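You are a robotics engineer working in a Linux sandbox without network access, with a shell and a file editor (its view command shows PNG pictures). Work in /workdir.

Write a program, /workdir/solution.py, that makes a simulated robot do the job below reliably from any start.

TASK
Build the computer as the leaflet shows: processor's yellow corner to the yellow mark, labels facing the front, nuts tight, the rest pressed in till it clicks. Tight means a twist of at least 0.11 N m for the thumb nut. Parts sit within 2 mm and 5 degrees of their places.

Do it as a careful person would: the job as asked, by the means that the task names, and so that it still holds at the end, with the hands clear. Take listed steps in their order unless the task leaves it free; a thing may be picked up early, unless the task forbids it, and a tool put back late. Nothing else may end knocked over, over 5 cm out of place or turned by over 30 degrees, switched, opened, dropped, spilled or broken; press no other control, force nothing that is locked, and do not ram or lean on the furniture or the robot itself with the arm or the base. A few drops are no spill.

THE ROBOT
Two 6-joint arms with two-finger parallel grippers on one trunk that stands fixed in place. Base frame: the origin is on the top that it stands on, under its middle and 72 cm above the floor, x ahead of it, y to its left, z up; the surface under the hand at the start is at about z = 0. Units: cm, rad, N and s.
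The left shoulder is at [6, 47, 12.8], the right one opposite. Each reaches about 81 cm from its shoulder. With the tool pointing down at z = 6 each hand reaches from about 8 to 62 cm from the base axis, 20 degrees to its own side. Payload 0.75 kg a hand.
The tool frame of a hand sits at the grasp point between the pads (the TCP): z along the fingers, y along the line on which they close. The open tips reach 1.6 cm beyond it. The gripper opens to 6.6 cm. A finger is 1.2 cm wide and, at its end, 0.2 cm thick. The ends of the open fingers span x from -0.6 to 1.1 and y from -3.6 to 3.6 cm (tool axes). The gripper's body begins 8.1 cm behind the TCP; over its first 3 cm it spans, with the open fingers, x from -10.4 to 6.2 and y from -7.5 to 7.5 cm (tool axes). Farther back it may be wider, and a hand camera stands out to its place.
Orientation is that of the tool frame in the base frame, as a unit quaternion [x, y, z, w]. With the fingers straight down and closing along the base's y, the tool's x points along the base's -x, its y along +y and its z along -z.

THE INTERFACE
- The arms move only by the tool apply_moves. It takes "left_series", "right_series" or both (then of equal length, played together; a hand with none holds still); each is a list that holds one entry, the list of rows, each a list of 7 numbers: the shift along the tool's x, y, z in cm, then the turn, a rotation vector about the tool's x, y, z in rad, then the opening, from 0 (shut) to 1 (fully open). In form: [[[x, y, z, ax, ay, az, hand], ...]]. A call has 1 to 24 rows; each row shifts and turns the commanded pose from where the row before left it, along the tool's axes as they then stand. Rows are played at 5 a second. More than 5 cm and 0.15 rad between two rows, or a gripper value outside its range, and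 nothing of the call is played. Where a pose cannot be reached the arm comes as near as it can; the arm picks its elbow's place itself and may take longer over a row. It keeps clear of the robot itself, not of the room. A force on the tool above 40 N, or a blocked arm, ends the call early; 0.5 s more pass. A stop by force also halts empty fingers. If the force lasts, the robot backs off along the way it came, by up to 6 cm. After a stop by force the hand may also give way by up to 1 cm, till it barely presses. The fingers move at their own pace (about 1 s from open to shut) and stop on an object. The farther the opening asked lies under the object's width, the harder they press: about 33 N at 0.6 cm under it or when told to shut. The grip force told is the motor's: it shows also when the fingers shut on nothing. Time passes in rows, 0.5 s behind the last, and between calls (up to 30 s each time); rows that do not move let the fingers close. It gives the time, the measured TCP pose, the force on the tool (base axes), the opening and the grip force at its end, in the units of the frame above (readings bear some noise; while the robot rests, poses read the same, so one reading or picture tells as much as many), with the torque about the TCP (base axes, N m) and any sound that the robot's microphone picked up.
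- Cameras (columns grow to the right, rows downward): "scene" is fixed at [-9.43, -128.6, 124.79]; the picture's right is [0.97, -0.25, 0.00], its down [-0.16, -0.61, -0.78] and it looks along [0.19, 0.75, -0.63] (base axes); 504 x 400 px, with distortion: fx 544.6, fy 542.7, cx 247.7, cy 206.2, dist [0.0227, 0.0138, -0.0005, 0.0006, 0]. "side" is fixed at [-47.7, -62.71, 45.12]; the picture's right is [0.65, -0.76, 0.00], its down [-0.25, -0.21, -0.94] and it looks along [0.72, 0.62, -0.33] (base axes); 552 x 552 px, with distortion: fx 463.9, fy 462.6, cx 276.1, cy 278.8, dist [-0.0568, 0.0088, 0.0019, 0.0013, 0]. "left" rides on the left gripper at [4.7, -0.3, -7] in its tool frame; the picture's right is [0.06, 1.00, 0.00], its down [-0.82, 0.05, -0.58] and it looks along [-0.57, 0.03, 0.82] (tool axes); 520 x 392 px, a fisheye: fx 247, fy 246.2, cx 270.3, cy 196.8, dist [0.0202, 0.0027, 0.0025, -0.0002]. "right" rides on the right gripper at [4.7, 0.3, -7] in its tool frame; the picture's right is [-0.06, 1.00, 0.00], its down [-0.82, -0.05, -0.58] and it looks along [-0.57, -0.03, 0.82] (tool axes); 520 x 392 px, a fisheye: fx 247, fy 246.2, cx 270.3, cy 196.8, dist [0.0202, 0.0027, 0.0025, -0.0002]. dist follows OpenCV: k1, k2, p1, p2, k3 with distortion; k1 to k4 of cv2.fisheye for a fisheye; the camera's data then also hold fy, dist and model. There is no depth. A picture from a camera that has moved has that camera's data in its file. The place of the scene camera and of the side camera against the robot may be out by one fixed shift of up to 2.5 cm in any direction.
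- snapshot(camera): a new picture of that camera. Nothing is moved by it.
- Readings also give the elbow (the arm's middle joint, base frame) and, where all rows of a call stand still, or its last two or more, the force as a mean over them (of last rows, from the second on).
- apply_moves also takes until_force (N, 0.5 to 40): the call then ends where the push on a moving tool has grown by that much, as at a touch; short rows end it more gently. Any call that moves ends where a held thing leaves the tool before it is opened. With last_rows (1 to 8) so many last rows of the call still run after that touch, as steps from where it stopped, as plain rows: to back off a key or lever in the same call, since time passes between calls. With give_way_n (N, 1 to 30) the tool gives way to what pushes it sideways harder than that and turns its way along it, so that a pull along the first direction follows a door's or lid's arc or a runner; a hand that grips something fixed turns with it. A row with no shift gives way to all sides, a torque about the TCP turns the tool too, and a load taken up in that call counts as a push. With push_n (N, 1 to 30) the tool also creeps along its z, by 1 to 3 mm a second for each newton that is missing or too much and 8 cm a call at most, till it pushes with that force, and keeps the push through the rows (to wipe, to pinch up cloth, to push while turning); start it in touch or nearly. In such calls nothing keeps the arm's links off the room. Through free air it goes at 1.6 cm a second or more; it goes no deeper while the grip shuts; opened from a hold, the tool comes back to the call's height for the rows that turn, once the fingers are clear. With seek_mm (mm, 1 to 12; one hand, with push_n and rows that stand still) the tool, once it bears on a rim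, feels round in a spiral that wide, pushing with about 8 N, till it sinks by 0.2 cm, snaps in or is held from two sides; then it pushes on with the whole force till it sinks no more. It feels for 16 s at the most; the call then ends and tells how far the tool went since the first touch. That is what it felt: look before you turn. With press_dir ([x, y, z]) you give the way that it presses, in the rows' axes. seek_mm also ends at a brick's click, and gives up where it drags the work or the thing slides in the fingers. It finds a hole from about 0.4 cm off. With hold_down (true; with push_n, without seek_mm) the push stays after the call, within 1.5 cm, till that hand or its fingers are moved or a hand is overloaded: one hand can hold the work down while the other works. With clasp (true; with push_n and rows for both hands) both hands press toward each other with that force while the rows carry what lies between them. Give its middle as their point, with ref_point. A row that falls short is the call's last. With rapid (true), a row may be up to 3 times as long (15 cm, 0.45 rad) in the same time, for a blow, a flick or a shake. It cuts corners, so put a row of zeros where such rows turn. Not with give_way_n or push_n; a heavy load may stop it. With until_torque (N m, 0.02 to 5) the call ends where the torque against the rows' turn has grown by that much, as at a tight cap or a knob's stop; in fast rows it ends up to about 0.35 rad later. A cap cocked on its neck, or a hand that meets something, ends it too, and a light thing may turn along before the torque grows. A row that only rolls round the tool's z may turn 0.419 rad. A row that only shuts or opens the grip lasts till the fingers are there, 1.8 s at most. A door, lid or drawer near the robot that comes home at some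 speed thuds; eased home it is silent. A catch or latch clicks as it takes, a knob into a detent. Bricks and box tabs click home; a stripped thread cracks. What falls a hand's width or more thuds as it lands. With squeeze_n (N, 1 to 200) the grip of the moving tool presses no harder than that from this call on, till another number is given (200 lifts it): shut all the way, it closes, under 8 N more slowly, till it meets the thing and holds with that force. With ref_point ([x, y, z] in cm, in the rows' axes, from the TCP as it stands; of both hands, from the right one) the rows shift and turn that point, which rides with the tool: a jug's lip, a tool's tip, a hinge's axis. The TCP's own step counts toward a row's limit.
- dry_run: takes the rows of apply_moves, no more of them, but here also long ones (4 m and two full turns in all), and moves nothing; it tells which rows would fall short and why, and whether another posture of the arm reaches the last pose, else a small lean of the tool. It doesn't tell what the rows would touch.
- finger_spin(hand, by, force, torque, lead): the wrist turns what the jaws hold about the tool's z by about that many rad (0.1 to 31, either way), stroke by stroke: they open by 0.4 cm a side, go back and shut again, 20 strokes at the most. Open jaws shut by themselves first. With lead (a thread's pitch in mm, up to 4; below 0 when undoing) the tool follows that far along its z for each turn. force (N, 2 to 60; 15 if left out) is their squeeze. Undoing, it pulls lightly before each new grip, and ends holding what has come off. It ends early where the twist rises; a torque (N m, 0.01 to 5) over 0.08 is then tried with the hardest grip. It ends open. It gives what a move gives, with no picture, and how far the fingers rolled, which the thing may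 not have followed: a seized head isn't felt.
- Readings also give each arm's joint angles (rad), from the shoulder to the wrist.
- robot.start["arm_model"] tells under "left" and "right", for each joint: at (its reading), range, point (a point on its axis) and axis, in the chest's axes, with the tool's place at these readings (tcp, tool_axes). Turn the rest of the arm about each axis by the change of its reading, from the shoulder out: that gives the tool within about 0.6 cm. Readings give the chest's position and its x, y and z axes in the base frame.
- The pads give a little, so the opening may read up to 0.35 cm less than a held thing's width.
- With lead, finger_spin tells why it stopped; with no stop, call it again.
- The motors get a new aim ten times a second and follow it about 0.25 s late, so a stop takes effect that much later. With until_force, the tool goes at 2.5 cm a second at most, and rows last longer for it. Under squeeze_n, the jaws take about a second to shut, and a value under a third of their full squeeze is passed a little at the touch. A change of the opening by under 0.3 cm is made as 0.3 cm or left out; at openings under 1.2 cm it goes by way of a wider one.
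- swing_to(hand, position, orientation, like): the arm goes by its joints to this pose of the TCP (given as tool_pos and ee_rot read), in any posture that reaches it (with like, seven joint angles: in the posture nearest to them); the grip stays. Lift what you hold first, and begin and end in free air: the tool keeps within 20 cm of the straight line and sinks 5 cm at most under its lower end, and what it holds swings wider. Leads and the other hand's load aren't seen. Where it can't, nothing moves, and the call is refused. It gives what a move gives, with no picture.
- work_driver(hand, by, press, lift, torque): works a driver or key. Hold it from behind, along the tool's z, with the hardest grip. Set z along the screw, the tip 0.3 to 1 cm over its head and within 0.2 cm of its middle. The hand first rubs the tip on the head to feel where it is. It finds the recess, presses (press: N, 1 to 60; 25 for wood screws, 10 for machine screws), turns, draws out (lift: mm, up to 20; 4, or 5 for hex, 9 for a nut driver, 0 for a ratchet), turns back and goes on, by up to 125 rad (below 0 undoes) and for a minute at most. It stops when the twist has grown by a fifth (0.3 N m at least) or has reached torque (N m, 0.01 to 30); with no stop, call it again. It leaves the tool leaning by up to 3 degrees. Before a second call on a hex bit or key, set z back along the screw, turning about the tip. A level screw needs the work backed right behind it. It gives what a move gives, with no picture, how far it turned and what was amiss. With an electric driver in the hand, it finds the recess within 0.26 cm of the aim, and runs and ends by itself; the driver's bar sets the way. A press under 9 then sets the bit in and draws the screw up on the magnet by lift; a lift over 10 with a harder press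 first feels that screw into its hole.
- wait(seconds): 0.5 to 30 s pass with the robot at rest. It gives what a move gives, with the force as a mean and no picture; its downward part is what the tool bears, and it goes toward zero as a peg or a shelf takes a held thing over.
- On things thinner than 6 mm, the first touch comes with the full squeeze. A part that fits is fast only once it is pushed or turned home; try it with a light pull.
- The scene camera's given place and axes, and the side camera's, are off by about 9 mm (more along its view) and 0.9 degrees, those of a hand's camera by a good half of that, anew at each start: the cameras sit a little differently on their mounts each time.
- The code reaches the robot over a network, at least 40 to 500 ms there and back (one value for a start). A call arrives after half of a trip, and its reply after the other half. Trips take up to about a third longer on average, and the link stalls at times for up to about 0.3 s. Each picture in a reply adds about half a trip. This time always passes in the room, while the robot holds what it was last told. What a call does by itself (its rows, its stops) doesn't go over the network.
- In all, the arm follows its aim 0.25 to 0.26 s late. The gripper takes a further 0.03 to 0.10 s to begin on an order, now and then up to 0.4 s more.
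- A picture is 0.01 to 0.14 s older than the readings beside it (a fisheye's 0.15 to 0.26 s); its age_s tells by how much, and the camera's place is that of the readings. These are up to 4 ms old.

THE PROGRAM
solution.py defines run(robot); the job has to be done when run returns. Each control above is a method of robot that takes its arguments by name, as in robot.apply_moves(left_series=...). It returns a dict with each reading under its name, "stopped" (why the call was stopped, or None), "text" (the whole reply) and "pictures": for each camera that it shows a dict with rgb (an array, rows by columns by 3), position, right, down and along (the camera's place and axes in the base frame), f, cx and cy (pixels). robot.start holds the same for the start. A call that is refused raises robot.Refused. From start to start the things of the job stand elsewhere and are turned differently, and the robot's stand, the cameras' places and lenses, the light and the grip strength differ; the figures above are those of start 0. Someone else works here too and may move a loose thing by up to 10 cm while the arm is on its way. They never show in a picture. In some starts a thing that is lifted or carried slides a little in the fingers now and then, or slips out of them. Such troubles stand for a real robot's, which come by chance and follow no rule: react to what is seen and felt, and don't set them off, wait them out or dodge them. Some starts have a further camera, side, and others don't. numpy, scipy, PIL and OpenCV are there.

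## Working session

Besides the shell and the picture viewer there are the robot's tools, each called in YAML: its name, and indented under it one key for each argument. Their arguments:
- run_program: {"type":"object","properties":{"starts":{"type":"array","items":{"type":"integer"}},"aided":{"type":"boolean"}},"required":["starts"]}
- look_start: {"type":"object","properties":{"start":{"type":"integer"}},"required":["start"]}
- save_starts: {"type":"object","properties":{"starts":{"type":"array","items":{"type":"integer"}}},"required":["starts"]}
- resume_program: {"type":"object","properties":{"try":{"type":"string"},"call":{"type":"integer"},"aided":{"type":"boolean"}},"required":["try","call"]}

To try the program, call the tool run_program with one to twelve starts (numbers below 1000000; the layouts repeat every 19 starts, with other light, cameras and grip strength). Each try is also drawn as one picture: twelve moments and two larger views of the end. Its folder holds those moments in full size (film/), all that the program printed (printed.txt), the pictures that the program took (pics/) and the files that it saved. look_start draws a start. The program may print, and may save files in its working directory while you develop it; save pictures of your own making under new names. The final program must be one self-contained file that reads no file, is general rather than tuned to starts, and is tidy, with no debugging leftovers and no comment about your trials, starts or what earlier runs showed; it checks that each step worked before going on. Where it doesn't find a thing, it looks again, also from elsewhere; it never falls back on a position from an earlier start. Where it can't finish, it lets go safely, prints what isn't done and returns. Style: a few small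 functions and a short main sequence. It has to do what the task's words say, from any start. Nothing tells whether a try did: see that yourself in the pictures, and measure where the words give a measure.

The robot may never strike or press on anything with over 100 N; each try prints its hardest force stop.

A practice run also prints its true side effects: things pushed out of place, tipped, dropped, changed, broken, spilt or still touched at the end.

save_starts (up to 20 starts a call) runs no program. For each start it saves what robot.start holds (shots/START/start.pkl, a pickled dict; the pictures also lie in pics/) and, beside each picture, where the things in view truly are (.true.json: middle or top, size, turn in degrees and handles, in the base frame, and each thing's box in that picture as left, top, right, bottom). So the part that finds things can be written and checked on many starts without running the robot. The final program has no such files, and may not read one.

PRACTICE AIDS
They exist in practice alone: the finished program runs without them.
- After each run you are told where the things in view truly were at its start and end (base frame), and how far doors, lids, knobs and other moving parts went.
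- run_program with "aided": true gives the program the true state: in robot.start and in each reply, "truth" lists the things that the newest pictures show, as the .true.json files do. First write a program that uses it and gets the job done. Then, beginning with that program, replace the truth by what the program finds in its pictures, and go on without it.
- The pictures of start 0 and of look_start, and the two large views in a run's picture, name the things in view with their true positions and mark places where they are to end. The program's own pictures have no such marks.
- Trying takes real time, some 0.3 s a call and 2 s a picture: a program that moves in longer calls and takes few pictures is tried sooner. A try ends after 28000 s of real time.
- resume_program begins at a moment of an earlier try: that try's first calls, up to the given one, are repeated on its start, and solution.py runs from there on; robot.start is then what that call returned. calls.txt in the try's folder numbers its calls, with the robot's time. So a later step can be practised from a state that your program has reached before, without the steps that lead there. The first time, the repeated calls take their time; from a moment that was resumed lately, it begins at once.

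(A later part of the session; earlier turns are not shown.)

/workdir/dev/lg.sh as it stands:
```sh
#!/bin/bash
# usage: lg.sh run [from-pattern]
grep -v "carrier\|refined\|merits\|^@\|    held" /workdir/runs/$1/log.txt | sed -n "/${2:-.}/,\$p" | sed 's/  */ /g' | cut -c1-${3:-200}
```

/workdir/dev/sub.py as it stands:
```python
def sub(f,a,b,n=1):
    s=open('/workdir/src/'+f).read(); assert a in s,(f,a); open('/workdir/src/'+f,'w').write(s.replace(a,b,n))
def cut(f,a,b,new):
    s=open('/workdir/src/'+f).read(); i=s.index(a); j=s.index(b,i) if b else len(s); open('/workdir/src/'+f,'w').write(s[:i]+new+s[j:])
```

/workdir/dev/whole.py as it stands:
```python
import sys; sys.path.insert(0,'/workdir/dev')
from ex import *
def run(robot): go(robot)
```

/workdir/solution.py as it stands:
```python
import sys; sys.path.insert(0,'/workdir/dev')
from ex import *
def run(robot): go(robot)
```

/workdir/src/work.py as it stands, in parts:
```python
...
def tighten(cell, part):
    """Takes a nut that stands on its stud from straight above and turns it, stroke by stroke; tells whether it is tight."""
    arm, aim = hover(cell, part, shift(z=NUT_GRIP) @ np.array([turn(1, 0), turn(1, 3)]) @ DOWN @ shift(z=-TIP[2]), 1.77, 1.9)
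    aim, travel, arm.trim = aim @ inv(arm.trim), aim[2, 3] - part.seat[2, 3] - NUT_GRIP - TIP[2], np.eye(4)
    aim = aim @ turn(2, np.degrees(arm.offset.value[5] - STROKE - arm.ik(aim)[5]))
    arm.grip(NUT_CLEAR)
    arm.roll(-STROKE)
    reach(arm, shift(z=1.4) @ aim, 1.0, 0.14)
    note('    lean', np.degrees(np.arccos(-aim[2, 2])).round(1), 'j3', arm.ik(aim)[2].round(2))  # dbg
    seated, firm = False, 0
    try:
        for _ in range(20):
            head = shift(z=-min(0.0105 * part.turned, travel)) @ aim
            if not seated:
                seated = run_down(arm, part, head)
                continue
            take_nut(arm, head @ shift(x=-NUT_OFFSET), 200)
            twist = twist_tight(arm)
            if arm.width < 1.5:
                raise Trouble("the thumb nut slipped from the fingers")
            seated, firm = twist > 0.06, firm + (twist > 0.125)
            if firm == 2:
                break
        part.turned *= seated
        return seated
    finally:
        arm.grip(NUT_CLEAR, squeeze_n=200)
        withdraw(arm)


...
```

```bash
cd /workdir; cat src/finder.py; cat src/plan.py
```

```text
from survey import *


# ---------------------------------------------------------------- finding the leaflet, the holders and the parts

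SHEET = Shape(LEAFLET.solids[0])


def level(at):
    return shift(*at[:2, 3]) @ turn(2, heading(at))


def adopt(evidence, body):
    for view in evidence:
        view.add([(body.shape, body.at)])


def find_leaflet(cell, evidence):
    x, y, yaw = np.mgrid[15:27:1.5, -20:21:1.5, -0.2:0.21:0.1].reshape(3, -1)
    views = [(view, 40) for view in evidence]
    at = climb(views, SHEET, cell.board.at @ pose(rot(2, yaw), np.c_[x, y, 0 * x]), 0.7, (0.005, 0.005, 0.03))
    cell.leaflet.put(level(at), 2, 2, 0.05, 0.002, 0.002, 0.05)
    fit([view.shot for view in evidence], known(cell), [cell.leaflet], [cell.leaflet.error], (12, 8, 4), lambda body: 10)
    adopt(evidence, cell.leaflet)


def find_holder(cell, evidence, holder):
    """Finds a holder by its mat, and its turn by the parts that it should offer."""
    full = Shape(*holder.shape.solids, *[s.moved(part.home) for part in cell.parts if part.mat is holder for s in part.shape.solids])
    found = []
    for point in seeds(evidence, holder.shape, cell.ground([cell.haze]), 2):
        views = seeing(evidence, point, 5)
        x, y, yaw = np.mgrid[-6:6.1:1.5, -6:6.1:1.5, 0:6.28:0.17].reshape(3, -1)
        at = climb(views, full, pose(rot(2, yaw), np.c_[x, y, 0 * x] + point * (1, 1, 0)), 0.7, (0.005, 0.005, 0.06))
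        total, area = support(views, full, at[None])
        found.append((total[0] / (area[0] + 50), level(at)))
    quality, at = max(found, key=lambda f: f[0], default=(0, None))
    if quality < 1:
        raise Trouble("a parts holder was not found")
    holder.put(at, 1, 1, 0.02, 0.001, 0.001, 0.1)
    fit([view.shot for view in evidence], known(cell), [holder], [holder.error], (10, 6, 4), lambda body: 8)
    adopt(evidence, holder)


def judge(cell, evidence, part, at, score):
    """Fits a part's edges from a guessed pose; gives how convincing that is (above 0 if at all), and the pose."""
    middle = carry(at, part.shape.middle)
    part.put(at, 0.5, 0.1, pivot=middle)
    views = seeing(evidence, middle, 5)
    found = hits(fit([view.shot for view, _ in views], known(cell), [part], [part.error], (7, 4, 3)))
    at, part.base = part.at, None
    return (found.sum() - 0.55 * len(found) - 4) * np.sqrt(score) if score > 0 else -1, at


def find_near(cell, evidence, part, at):
    poses = jiggled(part.shape, np.tile(at, (30, 1, 1)), 0.3, 0.05)
    return judge(cell, evidence, part, *match(evidence, part.shape, poses, 0.25, 0.05))


def find_anywhere(cell, evidence, part, points=None):
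    """Tries the likeliest places, with the part flat on one of its sides and also leaning."""
    ground, size = cell.ground([cell.haze, part]), np.linalg.norm(part.shape.high - part.shape.low)
    lies = np.concatenate([CUBE, KEYED.repeat(12, 0)])
    found = [match(evidence, part.shape, scattered(part.shape, point, ground, lies), size / 10, (tilt, tilt, 0.3), ground)
             for point in points or seeds(evidence, part.shape, ground, 4 if size > 4 else 9) for tilt in (0, 0.2)]
    return max((judge(cell, evidence, part, *f) for f in found if f[1] > 0), key=lambda f: f[0], default=(-1, None))


def find_parts(cell, evidence, parts):
    """Looks for the parts on their holders and then anywhere, large ones first; gives those not found."""
    parts = sorted(parts, key=lambda part: -np.prod(part.shape.high - part.shape.low))
    for at_home in (True, False):
        for part in parts:
            if part.base is None and (part.mat or not at_home):
                merit, at = find_near(cell, evidence, part, part.mat.at @ part.home) if at_home else find_anywhere(cell, evidence, part)
                if merit > 0:
                    part.put(at, 0.3, 0.05)
                    adopt(evidence, part)
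    return [part for part in parts if part.base is None]


def survey(cell):
    """Calibrates both arms and finds everything on the table."""
    cell.haze.put(np.eye(4), 1)
    furnish(cell, shift(29, 1))
    near, wide = [], []
    for arm in cell.arms[::-1]:
        board_shots(cell, arm, near)
        wide += table_shots(cell, arm, half_table(arm), 7)
    return study(cell, near, wide)


def study(cell, near, wide):
    evidence = [Evidence(shot, staged(shot, known(cell))) for shot in wide]
    find_leaflet(cell, evidence)
    for holder in (cell.tray, cell.rack):
        find_holder(cell, evidence, holder)
    calibrate(cell, near + wide, [cell.board, cell.tray, cell.rack])
    cell.haze.base = None
    return find_parts(cell, [Evidence(shot, staged(shot, known(cell))) for shot in wide], cell.parts)


# ---------------------------------------------------------------- measuring a part from close by

def insight(cell, arm, q, part):
    """What a picture from q (None: from here) would tell of a part's pose, as an information matrix."""
    shot = Shot(arm.side, {one.side: Stance(one, q if one is arm else None) for one in cell.arms})
    slopes = Outline(shot, part, staged(shot, known(cell)), 3).slopes(carry(part.place(shot)[0], part.shape.middle))
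    slopes[:, 3:] /= np.linalg.norm(part.shape.high - part.shape.low) / 2
    return slopes.T @ slopes / 400


def telling(cell, arm, part, choices, have):
    """That one of the poses from which a picture adds most to what is known of a part's pose."""
    gains = np.array([insight(cell, arm, q, part) for q in choices]).reshape(-1, 6, 6)
    merits = np.linalg.slogdet(np.eye(6) + have + gains)[1] + RANDOM.normal(size=len(gains)) * 0.15
    return cell.reachable(arm, choices, merits - 0.25 * np.abs(choices - arm.joints).max(1))


def close_shots(cell, part):
    """Two pictures of a lying part from different sides, taken by the nearer arm."""
    middle, near = carry(part.at, part.shape.middle), 12 + 0.5 * (part.shape.high - part.shape.low).max()
    arm = min(cell.arms, key=lambda arm: np.linalg.norm(arm.root - middle))
    cell.free_hand(arm)
    choices = cell.viewpoints(arm, middle[None], near, near + 8, [], 50, 35)
    first = cell.look_from(arm, telling(cell, arm, part, choices, 0))
    return [first, cell.look_from(arm, telling(cell, arm, part, choices, 3 * insight(cell, arm, None, part)))]


def settle(cell, part):
    """Readies a lying part for measuring; a round one that nearly stands is taken to stand, on the table or mat if it nearly does."""
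    at, middle, height, lean = part.at, carry(part.at, part.shape.middle), 0.2, 0.08
    if part.kind.alike is ROUND and (abs(at[2, 2]) if part.shape is COIN else at[2, 2]) > 0.96:
        at, lean, floor = shift(*middle - part.shape.middle), 0.015, cell.ground([part]).height(middle)
        if floor < 0.7 and abs(at[2, 3] - floor) < 0.45:
            at, height = shift(*at[:2, 3], floor), 0.03
    part.put(at, 0.3, 0.3, height, lean, lean, 0.08, pivot=middle)


def riders(cell, carrier, at):
    """The loose parts that lie on the board or a holder, when that is at a pose."""
    return [part for part in cell.parts if part.base is not None and not part.holder
            and np.all(np.abs(carry(inv(at) @ part.at, part.shape.middle)[:2]) < carrier.shape.high[:2])]


def take_along(cell, carrier, before, but=None):
    for part in riders(cell, carrier, before):
        if part is not but:
            part.put(carrier.at @ inv(before) @ part.at, 0.3, 0.05)


def measure(cell, shots, part, reaches):
    """Fits a part (if any) to close shots, and the board or holder next to it, which may have slid; gives the outlines."""
    spot = part.place(shots[-1])[0] if part else cell.board.at
    near = {body: body.at for body in (cell.board, cell.tray, cell.rack) if np.linalg.norm((spot - body.at)[:2, 3]) < 19}
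    for body, at in near.items():
        body.put(at, 0.2, 0.2, 1e-3, 1e-4, 1e-4, 0.01)
    marks, fingers = [body for body in (part, *near) if body], cell.fingers.get(part and part.holder, [])
    outlines = fit(shots, known(cell), marks + fingers, [body.error for body in marks] + stance_errors(shots),
                   reaches, lambda body: 2.5 if body is part else 5)
    for body, at in near.items():
        take_along(cell, body, at, part)
    for arm in cell.arms:
        arm.trim = from_twist(shots[-1].stances[arm.side].error.value)
    cell.last = shots, outlines  # dbg
    return outlines


def refine(cell, shots, part):
    """Fits a lying part to close shots; gives the share of its edges that they show there, all of them and the last."""
    settle(cell, part)
    outlines = measure(cell, shots, part, (8, 5, 3, 2))
    found = hits([outline for outline in outlines if outline.shot is shots[-1]], part)
    note('    refined', [f"{hits([o], part).sum()}/{len(hits([o], part))}" for o in outlines if o.body is part])  # dbg
    return hits(outlines, part).mean(), found.mean() if len(found) > 12 else hits(outlines, part).mean() - 0.1


def in_place(cell, shots, carrier):
    """Whether the board or a holder is where it was, as far as the shots show, and how many of its edge points are."""
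    found = hits(fit(shots, known(cell), [carrier], stance_errors(shots), (6, 3), lambda body: 6))
    note('    carrier', carrier.name, len(found), found.mean().round(2))  # dbg
    return len(found) < 80 or found.mean() > 0.4, found.sum()


def find_again(cell, shots, carrier):
    """Finds the board or a holder anew if the shots show that it has left its place; tells whether it has."""
    stays, count = in_place(cell, shots, carrier)
    if stays:
        return False
    before, load = carrier.at, riders(cell, carrier, carrier.at)
    full = Shape(*carrier.shape.solids, *[solid.moved(inv(before) @ part.at) for part in load for solid in part.shape.solids])
    views = seeing([Evidence(shot, staged(shot, known(cell, load + [carrier]))) for shot in shots], before[:3, 3] + 3 * Z, 5)
    x, y, yaw = np.mgrid[-10.5:11:1.5, -10.5:11:1.5, -0.45:0.5:0.15].reshape(3, -1)
    carrier.put(level(climb(views, full, before @ pose(rot(2, yaw), np.c_[x, y, 0 * x]), 0.7, (0.005, 0.005, 0.06))), 1, 1, 1e-3, 1e-4, 1e-4, 0.1)
    again = hits(fit(shots, known(cell, load), [carrier], [carrier.error], (10, 6, 4, 3), lambda body: 8))
    note('    moved', to_twist(inv(before) @ carrier.at), again.mean().round(2))  # dbg
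    if again.sum() < max(count, 0.5 * len(again), 60):
        carrier.put(before, 1)
    take_along(cell, carrier, before)
    return apart(before, carrier.at)[0] > 0.5


def search_again(cell, part):
    """Looks for a part around its last place, and then all over the table."""
    last, part.base = None if part.base is None else part.at[:3, 3], None
    for attempt in range(3):
        shots = []
        for arm in cell.arms:
            region = half_table(arm)
            if last is not None and attempt == 0:
                region = region[np.linalg.norm((region - last)[:, :2], axis=1) < 14]
            if len(region) > 6:
                cell.free_hand(arm)
                shots += table_shots(cell, arm, region, 3 + len(region) // 50, 21, 29)
        for carrier in (cell.board, cell.tray, cell.rack) if shots else ():
            find_again(cell, shots, carrier)
        if shots and not find_parts(cell, [Evidence(shot, staged(shot, known(cell))) for shot in shots], [part]):
            return
    raise Trouble(f"the {part.name} was not found")


def dot_contrast(shot, at):
    """How much lighter than its rim the middle of the beeper's top is in a shot, if the beeper is at this pose."""
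    points = np.r_[ROUND[::3, :3, 0] * 0.08, ROUND[::2, :3, 0] * 0.36] + BEEPER.high * Z
    tones = tone(cv2.remap(shot.rgb, shot.lens.project(carry(inv(shot.camera()[0]) @ at, points[None])), None, cv2.INTER_LINEAR))[0, :, 0]
    return tones[:8].max() - np.median(tones[8:])


def tell_ends(cell, part, shots):
    """Tells the beeper's top from its foot by the light dot on it, looking at each end that can be seen."""
    flips, arm = (np.eye(4), shift(z=BEEPER.high[2]) @ DOWN), shots[0].stances[shots[0].side].arm
    contrasts = []
    for flip in flips:
        facing = lambda cameras: unit(carry(inv(part.at @ flip), cameras[..., :3, 3]))[..., 2]
        if (part.at @ flip)[2, 2] > -0.5 and all(facing(shot.camera()[0]) < 0.6 for shot in shots):
            choices = cell.viewpoints(arm, part.at[None, :3, 3], 12, 17, None, 400)
            shots = shots + [cell.look_from(arm, cell.reachable(arm, choices, facing(arm.fk(choices) @ arm.mount)))]
            refine(cell, shots, part)
        contrasts.append(max([dot_contrast(shot, part.at @ flip) for shot in shots if facing(shot.camera()[0]) > 0.45], default=0.3))
    note('    dot', np.array(contrasts), part.at[:3, 2])  # dbg
    part.put(part.at @ flips[np.argmax(contrasts)], 0.3, 0.05)


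def pinpoint(cell, part):
    """Measures where a part lies, searching for it if it is not where it was; gives the shots."""
    for _ in range(3):
        if part.base is not None:
            shots, at = close_shots(cell, part), part.at
            if part.grasp is not None and refine(cell, shots, part)[0] > 0.55:
                return shots
            evidence = [Evidence(shot, staged(shot, known(cell, [part]))) for shot in shots]
            middle = carry(at, part.shape.middle)
            tries = [find_near(cell, evidence, part, at), find_anywhere(cell, evidence, part, [middle])]
            if part.kind.alike is ROUND:
                merit, standing = find_near(cell, evidence, part, shift(*middle - part.shape.middle))
                tries.append((1.25 * merit, standing))
            merit, best = max(tries, key=lambda found: found[0])
            part.put(best if merit > 0 else at, 0.3, 0.05)
            note('    merits', [round(t[0]) for t in tries])  # dbg
            if merit > 0 and refine(cell, shots, part)[1] > 0.45:
                return shots
        search_again(cell, part)
    raise Trouble(f"the {part.name} could not be made out")
from finder import *


# ---------------------------------------------------------------- choosing grasps

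GAPS, GAP_COSTS = (0.8, 0.45, 0.2, -0.1), np.array([[0], [0.4], [1.5], [np.inf]])


def held_at(part):
    return part.holder.tool @ part.holder.trim @ part.at


def strain(arm, q):
    """A cost for postures near the arm's limits."""
    read = q - arm.offset.value
    margin = np.minimum(read - JOINT_LOW, JOINT_HIGH - read)
    cost = ((1 - margin / (0.3, 0.15, 0.7, 0.5, 0.2, 0.3)).clip(0) ** 2).sum(-1) * 3 + 0.15 * read[..., 3] ** 2
    return np.where(arm.reaches(q), cost, np.inf)


def access(cell, arm, tools, widths, ground, lift, touch=0.3):
    """For tool poses at which fingers close or open: a cost, and how far (a side) they can be open.

    The hand must be able to rise by lift; touch is how much too low the tips may be for what is under them.
    """
    q = arm.ik(tools)
    cost = np.max([strain(arm, q), strain(arm, arm.ik(shift(z=lift) @ tools)), strain(arm, arm.ik(tools @ shift(z=-min(lift, 3))))], 0)
    cost, gap = cost + np.where(tools[:, 2, 2] < 0.1, 6 * (1 + tools[:, 2, 2]), np.inf), np.zeros(len(tools))
    tried = np.flatnonzero(np.isfinite(cost))
    if len(tried):
        rooms = [np.minimum(*(cell.room(arm, at, ground, np.minimum(widths[tried] + 2 * g, FULL_WIDTH), [], loaded=False)
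                              for at in (q[tried], arm.ik(tools[tried] @ shift(z=-1.6))))) for g in GAPS]
        rooms = np.minimum.accumulate(rooms[::-1])[::-1]
        costs = np.where(rooms > -0.3 - touch / 2, 6 * (0.3 - rooms).clip(0) + 50 * (-rooms - touch).clip(0), np.inf) + GAP_COSTS
        cost[tried], gap[tried] = cost[tried] + costs.min(0), np.take(GAPS, costs.argmin(0))
    return cost, gap


class Options:
    """How well an arm can use each grasp of a part at a pose, and under which of its like turns."""

    def __init__(self, cell, arm, part, at, lift, touch):
        tools, widths, _ = part.grasps
        poses = at @ part.kind.alike
        cost, gap = (a.reshape(len(poses), -1) for a in access(
            cell, arm, (poses[:, None] @ tools).reshape(-1, 4, 4), np.tile(widths, len(poses)), cell.ground([part]), lift, touch))
        gap = np.minimum(gap, 0.2) if part.kind.lands else gap
        self.at, self.cost, self.gap = poses[cost.argmin(0)], cost.min(0), gap[cost.argmin(0), np.arange(len(tools))]


def companions(part, one):
    """A cost for each grasp as the second hand's, while a hand holds by the given one."""
    tools, widths, costs = part.grasps
    clear = (outside(hand_shapes(tools[one], widths[one] + 1.2), hand_points(tools, widths + 1.2)) - 0.6 * HAND_PADS).min(1)
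    back = (outside(hand_shapes(np.eye(4), widths.max()), carry(inv(tools) @ tools[one], HAND.frame_points(3.2))) - 0.8).min(1)
    return np.where((clear > 0.15) & (back > 0), 2 * (1.2 - clear).clip(0) + tools[:, :3, 2] @ tools[one, :3, 2] + 1, np.inf)


def meeting(cell, part, giver, held, taken):
    """A pose of the part in which two hands can hold it by the given grasps; None if there is none."""
    taker, n = cell.other(giver), 3000
    poses = pose(Rotation.random(n, random_state=RANDOM).as_matrix(), RANDOM.uniform((14, -8, 13), (34, 8, 24), (n, 3))) @ shift(*-part.shape.middle)
    joints = {arm: np.array([arm.ik(poses @ grasp @ shift(z=back)) for back in (0, -5)]) for arm, grasp in ((giver, held), (taker, taken))}
    cost = sum(strain(arm, q).max(0) for arm, q in joints.items()) + 0.1 * poses[:, 2, 3]
    for i in np.argsort(cost)[:40]:
        if np.isfinite(cost[i]) and all(cell.room(arm, q[:, i], cell.ground([part]), 4.0, [], 2.0, False).min() > 1 for arm, q in joints.items()):
            return poses[i]
    return None


def chains(cell, part, first, last):
    """Sequences of (arm, grasp number) from the first costs to the last ones, with their costs."""
    costs = part.kind.grasps[2]
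    mates = functools.cache(lambda one: companions(part, one))
    cheapest = lambda cost: [i for i in np.argsort(cost)[:8] if np.isfinite(cost[i])]
    for arm in cell.arms:
        total = first[arm] + last[arm] + 2 * costs
        yield from ((total[i], [(arm, i)]) for i in cheapest(total))
    if min(np.min(first[arm] + last[arm] + 2 * costs) for arm in cell.arms) < 10 or part.shape.high.max() < 3:
        return
    for arm in cell.arms:
        other = cell.other(arm)
        for i in cheapest(first[arm] + costs):
            total = first[arm][i] + costs[i] + mates(i) + last[other] + 2 * costs + 6
            yield from ((total[j], [(arm, i), (other, j)]) for j in cheapest(total)[:2])
            for k in cheapest(last[arm] + 2 * costs)[:3]:
                total = first[arm][i] + costs[i] + mates(i) + 0.3 * costs + mates(k) + last[arm][k] + 2 * costs[k] + 11
                yield from ((total[j], [(arm, i), (other, j), (arm, k)]) for j in cheapest(total)[:1])


def bench(cell, part):
    """A free spot on the table between the arms, as a pose of the part standing there."""
    spots = np.mgrid[9:46:1.0, -26:27:1.0, 0:1].reshape(3, -1).T
    radii = np.arange(0, 11.0, 0.5)
    heights = cell.ground([part]).height(spots[:, None, None] + radii[:, None, None] * ROUND[:, :3, 0]).max(-1)
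    low, tall = (0.5 * (~np.logical_or.accumulate(heights > limit, 1)).sum(1) for limit in (0.05, 7))
    far = np.max([np.linalg.norm(spots - arm.root * (1, 1, 0), axis=1) for arm in cell.arms], 0)
    return shift(*spots[np.argmax(np.minimum(low, part.shape.high.max() + 4.5) + tall - 0.25 * far)])


def on_bench(cell, part, turned):
    """The poses in which a part, turned as given, touches the bare table."""
    turned = pose(turned[..., :3, :3]).reshape(-1, 4, 4) @ shift(*-part.shape.middle)
    return bench(cell, part) @ pose(at=np.outer(-carry(turned, part.shape.corners)[..., 2].min(1), Z)) @ turned


def resting(cell, part):
    """A pose on the bare table to which the hand can take its part, as upright as may be."""
    arm, poses = part.holder, on_bench(cell, part, ROUND[:, None] @ np.r_[KEYED, DOWN @ SWIVELS[:36] @ part.at])
    costs = access(cell, arm, poses @ inv(part.at), np.full(len(poses), arm.width), cell.ground([part]), 4)[0] + 8 * np.arccos(poses[:, 2, 2].clip(-1, 1))
    if not np.isfinite(costs.min()):
        raise Trouble(f"no place to put the {part.name} down")
    return poses[costs.argmin()]


class Plan:
    """The cheapest workable sequence of grasps that takes a part from one pose (None: from the hand) to another."""

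    def __init__(self, cell, part, start, goal, rise):
        tools, self.cost, self.steepness = part.grasps[0], np.inf, 0
        picks = {arm: Options(cell, arm, part, start, 4, 0) for arm in cell.arms if start is not None}
        places = {arm: Options(cell, arm, part, goal, rise, 0.3) for arm in cell.arms}
        first = {arm: picks[arm].cost + part.dislikes() if picks else np.where((np.arange(len(tools)) == part.grasp) & (arm is part.holder), 0, np.inf) for arm in cell.arms}
        for cost, chain in sorted(chains(cell, part, first, {arm: places[arm].cost for arm in cell.arms}), key=lambda c: c[0])[:25]:
            if all(meeting(cell, part, giver, tools[i], tools[j]) is not None for (giver, i), (_, j) in itertools.pairwise(chain)):
                (taker, _), (placer, last) = chain[0], chain[-1]
                self.cost, self.chain, self.pick, self.goal, self.gap = cost, chain, picks.get(taker), places[placer].at[last], places[placer].gap[last]
                self.steepness = -(self.goal @ tools[last])[2, 2]
                return


def next_leg(cell, part):
    """A plan that takes a part to its seat, or first to a free spot on the table where that makes it much easier.

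    A beeper that has fallen over is let go there tipped so far that it comes to rest a quarter turn nearer to upright.
    """
    seat, start = cell.board.at @ part.seat, None if part.holder else part.at
    best = direct = Plan(cell, part, start, seat, part.kind.entry + 2)
    cost = direct.cost - 1.0 + 20 * (part.shape is NUT and direct.steepness < 0.9)
    if cost > 3 and part.kind.stands:
        stops = [(stop, stop) for stop in on_bench(cell, part, ROUND[:24 // len(part.kind.alike):6])]
        lean = np.degrees(np.arccos(np.clip((held_at(part) if part.holder else part.at)[2, 2], -1, 1))) - 60
        if part.shape is BEEPER and lean > 0:
            stops = [(tipped, stops[0][0]) for tipped in on_bench(cell, part, ROUND[::4] @ turn(1, lean))]
        for release, stop in stops:
            first = Plan(cell, part, start, release, 3)
            total = first.cost + (Plan(cell, part, stop, seat, part.kind.entry + 2).cost if first.cost < cost else 0)
            if total < cost:
                best, cost = first, total
    if not np.isfinite(best.cost) and start is not None:
        ways = lambda stop: sum(np.isfinite(Options(cell, arm, part, stop, 4, 0).cost).sum() for arm in cell.arms)
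        stops = sorted(on_bench(cell, part, ROUND[::4] @ start), key=ways, reverse=True)
        best = next((plan for stop in stops if np.isfinite((plan := Plan(cell, part, start, stop, 3)).cost)), best)
    if not np.isfinite(best.cost):
        raise Trouble(f"no way to hold the {part.name}")
    return best, best is direct
```

```bash
cd /workdir/dev; cat > e.py <<'EOF'
from sub import *
sub('work.py','''            seated, firm = twist > 0.06, firm + (twist > 0.125)
            if firm == 2:
                break
        part.turned *= seated
        return seated
''','''            seated, firm = twist > 0.06, firm + (twist > 0.125)
            if firm == 2:
                break
        part.turned *= seated
        return seated and firm > 0
''')
EOF
python e.py; cd ..; cp dev/whole.py solution.py; rm -rf runs/053_start{33,35,36,38,46,48,50,51}
```

```text
(no output)
```

run_program:
  starts: [52,54,55,57]

```text
start 52: the program ran to its end; ended at 2545 s after 1472 calls; force stops 0; side effects: none; picture: runs/054_start52/film.png
truly, at the start (base frame, cm): processor middle [23.1, -21.8, 1.5], turned -1.0 degrees; heat sink middle [53.3, -38.7, 1.7], turned 47.0 degrees; thumb nut middle [28.7, -17.2, 1.5], turned 155.0 degrees; thumb nut middle [29.3, -22.3, 2.6], turned -81.0 degrees; thumb nut middle [29.8, -25.8, 2.6], turned -81.0 degrees; thumb nut middle [30.4, -29.2, 2.6], turned -81.0 degrees; cooling fan middle [25.5, -36.6, 1.4], turned -22.0 degrees; memory stick middle [30.1, 35.5, 2.3], turned 25.0 degrees; memory stick middle [32.0, 31.4, 2.3], turned 25.0 degrees; graphics card middle [25.9, 44.7, 4.1], turned -65.0 degrees; network card middle [28.5, 40.5, 3.7], turned -65.0 degrees; disk drive middle [34.9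, -32.6, 5.6], turned -81.0 degrees; disk drive middle [39.5, -31.8, 5.6], turned -81.0 degrees; coin cell middle [23.8, -26.5, 1.5], turned -81.0 degrees; beeper middle [16.3, -2.4, 0.6], turned 179.0 degrees; mainboard frame middle [33.8, 4.0, 2.5], turned -90.0 degrees
truly, at the end (base frame, cm): processor middle [35.3, 4.8, 2.5], turned -90.0 degrees; heat sink middle [35.5, 4.9, 4.4], turned 90.0 degrees; thumb nut middle [38.4, 9.5, 5.3], turned 86.0 degrees; thumb nut middle [32.3, 0.1, 5.3], turned 93.0 degrees; thumb nut middle [32.4, 9.5, 5.3], turned 17.0 degrees; thumb nut middle [38.3, 0.1, 5.3], turned -23.0 degrees; cooling fan middle [35.5, 4.9, 6.5], turned -90.0 degrees; memory stick middle [25.7, 5.3, 3.9], turned -90.0 degrees; memory stick middle [27.9, 5.3, 3.9], turned -90.0 degrees; graphics card middle [35.6, 14.6, 5.9], turned -90.0 degrees; network card middle [39.3, 18.5, 5.5], turned -90.0 degrees; disk drive middle [29.5, -6.8, 6.6], turned -90.0 degrees; disk drive middle [37.5, -6.9, 6.6], turned -90.0 degrees; coin cell middle [27.0, 16.9, 2.5], turned -180.0 degrees; beeper middle [25.6, 13.9, 2.6], turned -75.0 degrees; card holder middle [28.6, 38.3, 1.3], turned -65.0 degrees
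unseen []
coin cell: trying again, as the coin cell was missed
coin cell: trying again, as the coin cell was missed
coin cell: trying again, as the coin cell was missed
coin cell: trying again, as the coin cell was missed
coin cell: trying again, as the coin cell was missed
FAILED 1 trouble1e
processor: trying again, as no place for the left hand to go
real 1199

start 54: the program ran to its end; ended at 2662 s after 1581 calls; force stops 0; side effects: none; picture: runs/054_start54/film.png
truly, at the start (base frame, cm): processor middle [23.0, -18.1, 1.5], turned -11.0 degrees; heat sink middle [15.2, -31.6, 1.8], turned -13.0 degrees; thumb nut middle [29.0, -16.2, 2.6], turned -91.0 degrees; thumb nut middle [29.0, -19.7, 2.6], turned -91.0 degrees; thumb nut middle [28.9, -23.2, 2.6], turned -91.0 degrees; thumb nut middle [28.3, -30.7, 1.5], turned -79.0 degrees; cooling fan middle [53.3, -32.8, 0.8], turned 180.0 degrees; memory stick middle [29.6, 34.5, 2.3], turned -23.0 degrees; memory stick middle [27.8, 30.4, 2.3], turned -23.0 degrees; graphics card middle [33.5, 43.8, 4.1], turned -113.0 degrees; network card middle [38.8, 29.2, 1.0], turned 24.0 degrees; disk drive middle [32.7, -30.8, 5.6], turned -91.0 degrees; disk drive middle [37.3, -30.9, 5.6], turned -91.0 degrees; coin cell middle [22.8, -22.9, 1.5], turned -91.0 degrees; beeper middle [44.9, -28.7, 0.6], turned 168.0 degrees; mainboard frame middle [33.8, 4.0, 2.5], turned -90.0 degrees
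truly, at the end (base frame, cm): processor middle [35.4, 4.8, 2.5], turned -90.0 degrees; heat sink middle [35.5, 4.9, 4.4], turned -90.0 degrees; thumb nut middle [38.4, 9.5, 5.3], turned -161.0 degrees; thumb nut middle [32.4, 0.2, 5.3], turned 31.0 degrees; thumb nut middle [32.4, 9.6, 5.3], turned 10.0 degrees; thumb nut middle [38.4, 0.1, 5.3], turned 109.0 degrees; cooling fan middle [35.5, 4.9, 6.5], turned 180.0 degrees; memory stick middle [25.8, 5.3, 3.9], turned -90.0 degrees; memory stick middle [28.0, 5.3, 3.9], turned -90.0 degrees; graphics card middle [35.7, 14.6, 5.9], turned -90.0 degrees; network card middle [39.4, 18.5, 5.5], turned -90.0 degrees; disk drive middle [29.6, -6.8, 6.6], turned -90.0 degrees; disk drive middle [37.6, -6.9, 6.6], turned -90.0 degrees; coin cell middle [27.1, 16.9, 2.4], turned 75.0 degrees; card holder middle [30.6, 37.1, 1.3], turned -113.0 degrees; parts holder middle [30.5, -24.8, 1.3], turned -91.0 degrees
unseen []
memory stick: trying again, as the memory stick did not go in
network card: trying again, as no place to pass the network card on
network card: trying again, as no way to hold the network card
network card: trying again, as no place to pass the network card on
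network card: trying again, as no place to pass the network card on
real 1268

start 55: the program ran to its end; ended at 2426 s after 1328 calls; force stops 0; side effects: pc ram is still touched; picture: runs/054_start55/film.png
truly, at the start (base frame, cm): processor middle [29.8, -18.5, 1.5], turned -13.0 degrees; heat sink middle [43.3, -21.8, 2.3], turned -90.0 degrees; thumb nut middle [34.8, -15.2, 1.5], turned 28.0 degrees; thumb nut middle [35.7, -20.3, 2.6], turned -93.0 degrees; thumb nut middle [35.5, -23.8, 2.6], turned -93.0 degrees; thumb nut middle [34.4, -30.0, 1.5], turned 102.0 degrees; cooling fan middle [38.3, -44.2, 0.8], turned 85.0 degrees; memory stick middle [31.0, 34.6, 2.3], turned 34.0 degrees; memory stick middle [33.5, 31.0, 2.3], turned 34.0 degrees; graphics card middle [25.3, 43.0, 4.1], turned -56.0 degrees; network card middle [34.5, 41.4, 2.3], turned 125.0 degrees; disk drive middle [39.0, -31.6, 5.6], turned -93.0 degrees; disk drive middle [43.6, -31.8, 5.6], turned -93.0 degrees; coin cell middle [29.4, -23.3, 1.5], turned -93.0 degrees; beeper middle [19.1, -23.3, 0.6], turned -117.0 degrees; mainboard frame middle [33.8, 4.0, 2.5], turned -90.0 degrees
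truly, at the end (base frame, cm): processor middle [35.5, 4.5, 2.5], turned -90.0 degrees; heat sink middle [35.5, 4.5, 4.4], turned 90.0 degrees; thumb nut middle [38.5, -0.2, 5.3], turned -89.0 degrees; thumb nut middle [32.5, -0.1, 5.3], turned -9.0 degrees; thumb nut middle [38.5, 9.2, 5.3], turned -126.0 degrees; thumb nut middle [33.8, -30.9, 1.5], turned -170.0 degrees; cooling fan middle [35.5, 4.5, 6.5], turned 90.0 degrees; memory stick middle [12.6, 9.2, 4.3], turned -60.0 degrees; memory stick middle [28.7, 5.0, 3.9], turned -90.0 degrees; graphics card middle [23.8, 14.2, 7.2], turned 176.0 degrees; network card middle [9.6, 1.2, 0.6], turned 156.0 degrees; disk drive middle [38.6, -32.5, 5.6], turned -97.0 degrees; disk drive middle [43.1, -33.1, 5.6], turned -97.0 degrees; coin cell middle [27.2, 16.6, 2.4], turned -80.0 degrees; beeper middle [25.7, 13.6, 2.6], turned 31.0 degrees; card holder middle [17.1, 14.8, 3.1], turned 176.0 degrees
unseen []
thumb nut: trying again, as no way to hold the thumb nut
thumb nut: trying again, as the thumb nut did not go in
thumb nut: trying again, as no way to hold the thumb nut
thumb nut: trying again, as no way to hold the thumb nut
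thumb nut: trying again, as no way to hold the thumb nut
thumb nut: trying again, as no way to hold the thumb nut
FAILED 5 trouble5e
memory stick: trying again, as the memory stick did not go in
memory stick: trying again, as the memory stick did not go in
memory stick: trying again, as the left hand was held up
memory stick: trying again, as the left hand was held up
memory stick: trying again, as no way to hold the memory stick
memory stick: trying again, as no way to hold the memory stick
memory stick: trying again, as no way to hold the memory stick
FAILED 10 trouble10e
CAPPED at end
real 1285

start 57: the program ran to its end; ended at 2826 s after 1535 calls; force stops 0; side effects: none; picture: runs/054_start57/film.png
truly, at the start (base frame, cm): processor middle [23.2, -18.5, 1.5], turned -13.0 degrees; heat sink middle [45.1, -31.8, 1.8], turned -60.0 degrees; thumb nut middle [29.3, -16.8, 2.6], turned -93.0 degrees; thumb nut middle [29.2, -20.3, 2.6], turned -93.0 degrees; thumb nut middle [29.0, -23.8, 2.6], turned -93.0 degrees; thumb nut middle [28.8, -27.3, 2.6], turned -93.0 degrees; cooling fan middle [9.3, -20.4, 0.8], turned -150.0 degrees; memory stick middle [27.7, 35.3, 2.3], turned 0.0 degrees; memory stick middle [27.7, 30.8, 2.3], turned 0.0 degrees; graphics card middle [27.8, 45.5, 4.1], turned -90.0 degrees; network card middle [24.3, 41.4, 1.7], turned 160.0 degrees; disk drive middle [32.6, -31.5, 5.6], turned -93.0 degrees; disk drive middle [37.2, -31.7, 5.6], turned -93.0 degrees; coin cell middle [22.9, -23.3, 1.5], turned -93.0 degrees; beeper middle [14.6, -30.2, 0.6], turned 24.0 degrees; mainboard frame middle [28.8, 4.0, 2.5], turned -90.0 degrees
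truly, at the end (base frame, cm): processor middle [30.4, 4.9, 2.5], turned -90.0 degrees; heat sink middle [30.4, 4.9, 4.4], turned -90.0 degrees; thumb nut middle [33.4, 9.6, 5.3], turned -125.0 degrees; thumb nut middle [27.4, 0.2, 5.3], turned -143.0 degrees; thumb nut middle [27.4, 9.6, 5.3], turned 80.0 degrees; thumb nut middle [33.4, 0.2, 5.3], turned -3.0 degrees; cooling fan middle [30.4, 4.9, 6.5], turned 0.0 degrees; memory stick middle [20.8, 5.3, 3.9], turned -90.0 degrees; memory stick middle [23.1, 5.3, 3.9], turned -90.0 degrees; graphics card middle [30.6, 14.6, 5.9], turned -90.0 degrees; network card middle [9.2, -14.5, 3.6], turned -91.0 degrees; disk drive middle [24.7, -6.8, 6.6], turned -90.0 degrees; disk drive middle [32.7, -6.8, 6.6], turned -90.0 degrees; coin cell middle [22.0, 16.9, 2.4], turned 119.0 degrees; beeper middle [20.6, 13.9, 2.6], turned -108.0 degrees; card holder middle [27.7, 38.4, 1.3], turned -90.0 degrees
unseen []
beeper: trying again, as the right arm was stopped: None
beeper: trying again, as the right arm was stopped: None
beeper: trying again, as the right arm was stopped: None
network card: trying again, as no way to hold the network card
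network card: trying again, as no place to pass the network card on
network card: trying again, as no way to hold the network card
network card: trying again, as no way to hold the network card
network card: trying again, as no place to pass the network card on
FAILED 11 trouble11e
real 1288
```

```bash
cd /workdir; dev/lg.sh 054_start55 "^thumb nut" 330 | head -120
```

```text
thumb nut r 4.6 tilt 50 relay
thumb nut r 0.4 tilt 10 
 lined 2 [-0.01 0.01 0.08] [-0. -0.2 0. ]
 entered [0.09 0.07 0.89] 0N [ 0.01 -0.03 0.61] 0N [ 0.04 -0.02 0.49] 0N [ 0.04 -0.02 0.48] 4N [ 0.03 -0. 0.48] 8N [ 0.03 -0. 0.48] 
 lean 3.0 j3 0.75
 5.7 1.68 -0.24 11.4 1.68 -0.09 17.1 1.68 -0.18 22.8 1.68 -0.08 28.4 1.68 0.17 34.1 1.68 -0.12 38.1* 1.65 -0.15 twists [0.1 0.15 0.14 0.2 0.19 0.15 0.1 0.08 0.11] 1.65
 twists [0.24 0.18 0.12 0.17 0.12 0.2 0.21 0.17 0.16] 1.65
!! no way to hold the thumb nut ['', '']
thumb nut r 0.2 tilt 0 
 lined 1 [-0. -0.04 0.1 ] [0.1 0.1 0.4]
 entered [-0.02 -0.06 0.43] 0N [-0.02 -0.06 0.43] 4N [-0.02 -0.06 0.43] 8N [-0.02 -0.05 0.43] 
 lean 2.9 j3 1.06
 5.7 1.68 -0.01 11.4 1.68 -0.08 17.0 1.68 -0.14 22.7 1.68 -0.09 28.4 1.68 0.06 34.1 1.68 -0.07 38.0* 1.68 0.04 twists [0.15 0.13 0.16 0.18 0.22 0.19 0.14 0.2 0.22] 1.68
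 twists [0.16 0.13 0.13 0.17 0.23 0.19 0.19 0.14 0.12] 1.68
thumb nut r 0.0 tilt 0 relay
thumb nut l 0.0 tilt 0 
 lined 3 [-0.01 0.03 0.14] [0.1 0.1 0.1]
 entered [-0.02 -0.05 0.83] 0N [-0.02 -0.06 0.84] 4N [-0.02 -0.04 0.83] 8N [-0.03 -0.04 0.83] 
!! the thumb nut did not go in ['', '']
thumb nut l 0.0 tilt 1 
 lined 2 [0.01 0.02 0.04] [-0.2 0. -0. ]
 entered [-0.06 0.06 0.61] 0N [-0.03 0.02 0.48] 0N [-0.03 0.03 0.48] 4N [-0.03 0.03 0.48] 8N [-0.02 0.04 0.48] 
 lean 0.1 j3 1.23
 5.7 1.68 -0.18 11.4 1.68 -0.16 17.1 1.68 -0.16 22.8 1.68 -0.25 28.5 1.68 -0.37 34.2 1.68 -0.01 38.2* 1.65 -0.04 twists [0.06 0.1 0.12 0.17 0.17 0.18 0.22 0.14 0.1 ] 1.62
 twists [0.15 0.17 0.17 0.1 0.12 0.15 0.17 0.23 0.16] 1.65
!! no way to hold the thumb nut ['', '']
!! no way to hold the thumb nut ['', '']
!! no way to hold the thumb nut ['', '']
!! no way to hold the thumb nut ['', '']
fan r 1.7 tilt 10 
 lined 1 [-0.01 -0.04 0.09] [ 0.1 -0.1 0.2]
 entered [-0.02 0.04 0.24] 0N [-0.03 0.04 0.2 ] 4N [-0.03 0.03 0.2 ] 8N [-0.02 0.03 0.19] 12N [-0.02 0.03 0.2 ] 16N [-0.03 0.02 0.21] 20N [-0.03 0.03 0.18] 24N [-0.02 0.04 0.12] 28N [-0.02 0.04 0.11] 
 0N [ 0.05 -0.07 0.11] 4N [ 0.05 -0.07 0.12] 8N [ 0.04 -0.06 0.11] 12N [ 0.04 -0.07 0.09] 16N [ 0.04 -0.07 0.08] 20N [ 0.01 -0.1 -0.02] CLICK 
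memory stick l 0.0 tilt 0 
 lined 1 [-0.02 0. -0.1 ] [ 0.1 0.3 -0.3]
 entered [-0.01 -0.02 1.11] 0N [-0.03 -0.04 1.02] 4N [0.04 0.06 0.68] 4N [0.01 0.04 0.62] 8N [0.02 0.05 0.4 ] 8N [0.02 0.04 0.4 ] 12N [0.03 0.03 0.37] 16N [0.03 0.03 0.29] 20N [0.02 0.03 0.29] 24N [0.03 0.03 0.29] 28N [0.03 0.03 0.28] 
 after [ 0.03 0.02 0.26 -0.08 -0.2 -0.16]
!! the memory stick did not go in ['', '']
memory stick l 0.0 tilt 0 
 lined 1 [ 0. -0.05 0.02] [-0.2 -0.4 -0.2]
 entered [-0.22 0.14 1.15] entered [0.09 0.12 1.14] 0N [0.05 0.05 1.09] 4N [-0.11 -0.07 0.89] 4N [-0.2 -0.01 0.55] 4N [-0.1 0.01 0.46] 8N [-0.1 0.01 0.45] 12N [-0.09 -0.01 0.42] 16N [-0.08 -0.02 0.41] 20N [-0.07 -0.01 0.41] 24N [-0.07 -0.01 0.4 ] 28N [-0.06 -0.01 0.4 ] 
 slid? False 117 273 188 267 [-0.17 -0.18 0.12 -0.01 0.04 -0.01]
 after [-0.26 -0.21 0.53 -0.75 2.74 -0.63]
!! the memory stick did not go in ['', '']
memory stick l 0.0 tilt 3 
 lined 2 [ 0.04 0. -0.1 ] [0.1 0.2 0.2]
 entered [ 0.01 -0.03 0.99] 0N [ 0.01 -0.03 0.94] 4N [ 0.04 -0.03 0.82] 4N [ 0.03 -0.05 0.72] 4N [ 0.06 -0.01 0.58] 4N [ 0.06 -0.02 0.58] 8N [ 0.06 -0.02 0.53] 12N [ 0.05 -0.02 0.48] 16N [ 0.05 -0.01 0.48] 20N [ 0.05 -0.01 0.48] 24N [ 0.05 -0.01 0.48] 28N [ 0.04 -0.01 0.47] 
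 after [ 0.08 0.03 0.44 0.05 -1.49 -0.17]
 0N [-0.09 0. 0.46] 4N [0.06 0.01 0.45] 8N [0.04 0.01 0.46] 12N [0.04 0.01 0.46] 16N [0.04 0. 0.46] 20N [0.05 0. 0.45] 24N [0.04 0.02 0.45] 28N [0.04 0.01 0.45] 32N [0.04 0.02 0.45] 
 seen [0.25 0.54 5.89]
 0N [0.04 0.04 0.47] 4N [0.07 0.04 0.47] 8N [0.07 0.05 0.47] 12N [0.07 0.07 0.47] 16N [0.09 0.06 0.47] 20N [0.1 0.06 0.47] 24N [0.1 0.06 0.47] 28N [0.12 0.06 0.46] 32N [0.11 0.07 0.46] 
 seen [0.14 0.51 0.55]
memory stick l 0.0 tilt 0 
 lined 2 [-0.04 0.05 -0.11] [ 0.4 0.1 -0.1]
 entered [-0.08 0.02 1.05] 0N [-0.07 0.01 1.02] 4N [-0.03 0.01 0.9 ] 4N [-0.04 0.01 0.78] 4N [-0.04 0.01 0.75] 8N [-0.04 0. 0.57] 8N [-0.04 0.01 0.54] 12N [-0.04 0.01 0.52] 16N [-0.03 -0. 0.13] CLICK 
memory stick l 0.4 tilt 0 
 moved [-2.12 8.43 0.04 0. -0. -0.48] 0.03
 ## off left [-0.13 -0.49 1.39] [ 8.62 4.88 -4.33 3.98 -15.1 16.54]
 ## off left [-0.15 -0.59 1.36] [ 11.62 20.98 6.39 10.33 -21.18 7.22]
 blocked [1.39 1.36] [-0.15 -0.59 1.36] None
!! the left hand was held up ['', '']
memory stick l 0.4 tilt 0 
 ## off left [-0.96 -0.47 0.94] [-2.79 -9.3 7.91 4.11 -0.84 6.1 ]
 slid? True 127 270 171 271 [-0.03 -0.16 -0. -0.1 0.01 -0.01]
 moved [-5.84 5.81 0.04 0. -0. 0.37] 0.03
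 ## off left [-0.98 -0.75 1.97] [15.62 1.41 7.91 6.71 -9.16 6.1 ]
 ## off left [-1.08 -0.97 1.21] [ 26.86 28.97 7.91 21.65 -15.89 -13.6 ]
 ## off left [-1.12 -0.95 0.41] [ 49.7 42.66 18.04 33.42 -19.66 -13.6 ]
 ## off left [-1.05 -0.82 -0.25] [ 74.37 42.66 28.29 42.04 -21.06 -9.34]
 ## ['stopped in row 2 (left hand): the arm was blocked (hand on something outside); the commanded pose is now the measured one'] [25.81 4.38 7.37] [-1.15 0.53 1.33 0.05 1.41 0.45]
 blocked [ 1.97 1.21 0.41 -0.25 -0.26 -0.25 -0.14] [-0.45 0.02 -0.13] stopped in row 2 (left hand): the arm was blocked (hand on something outside); the commanded pose is now the measured one
!! the left hand was held up ['', '']
 slid? False 63 352 306 356 [ 0.01 -0.49 1.97 -0.31 -0.01 0.01]
!! no way to hold the memory stick ['', '']
!! no way to hold the memory stick ['', '']
!! no way to hold the memory stick ['', '']
 blocked [1.09 0.68 0.67] [-0.08 -0.46 0.67] None
```

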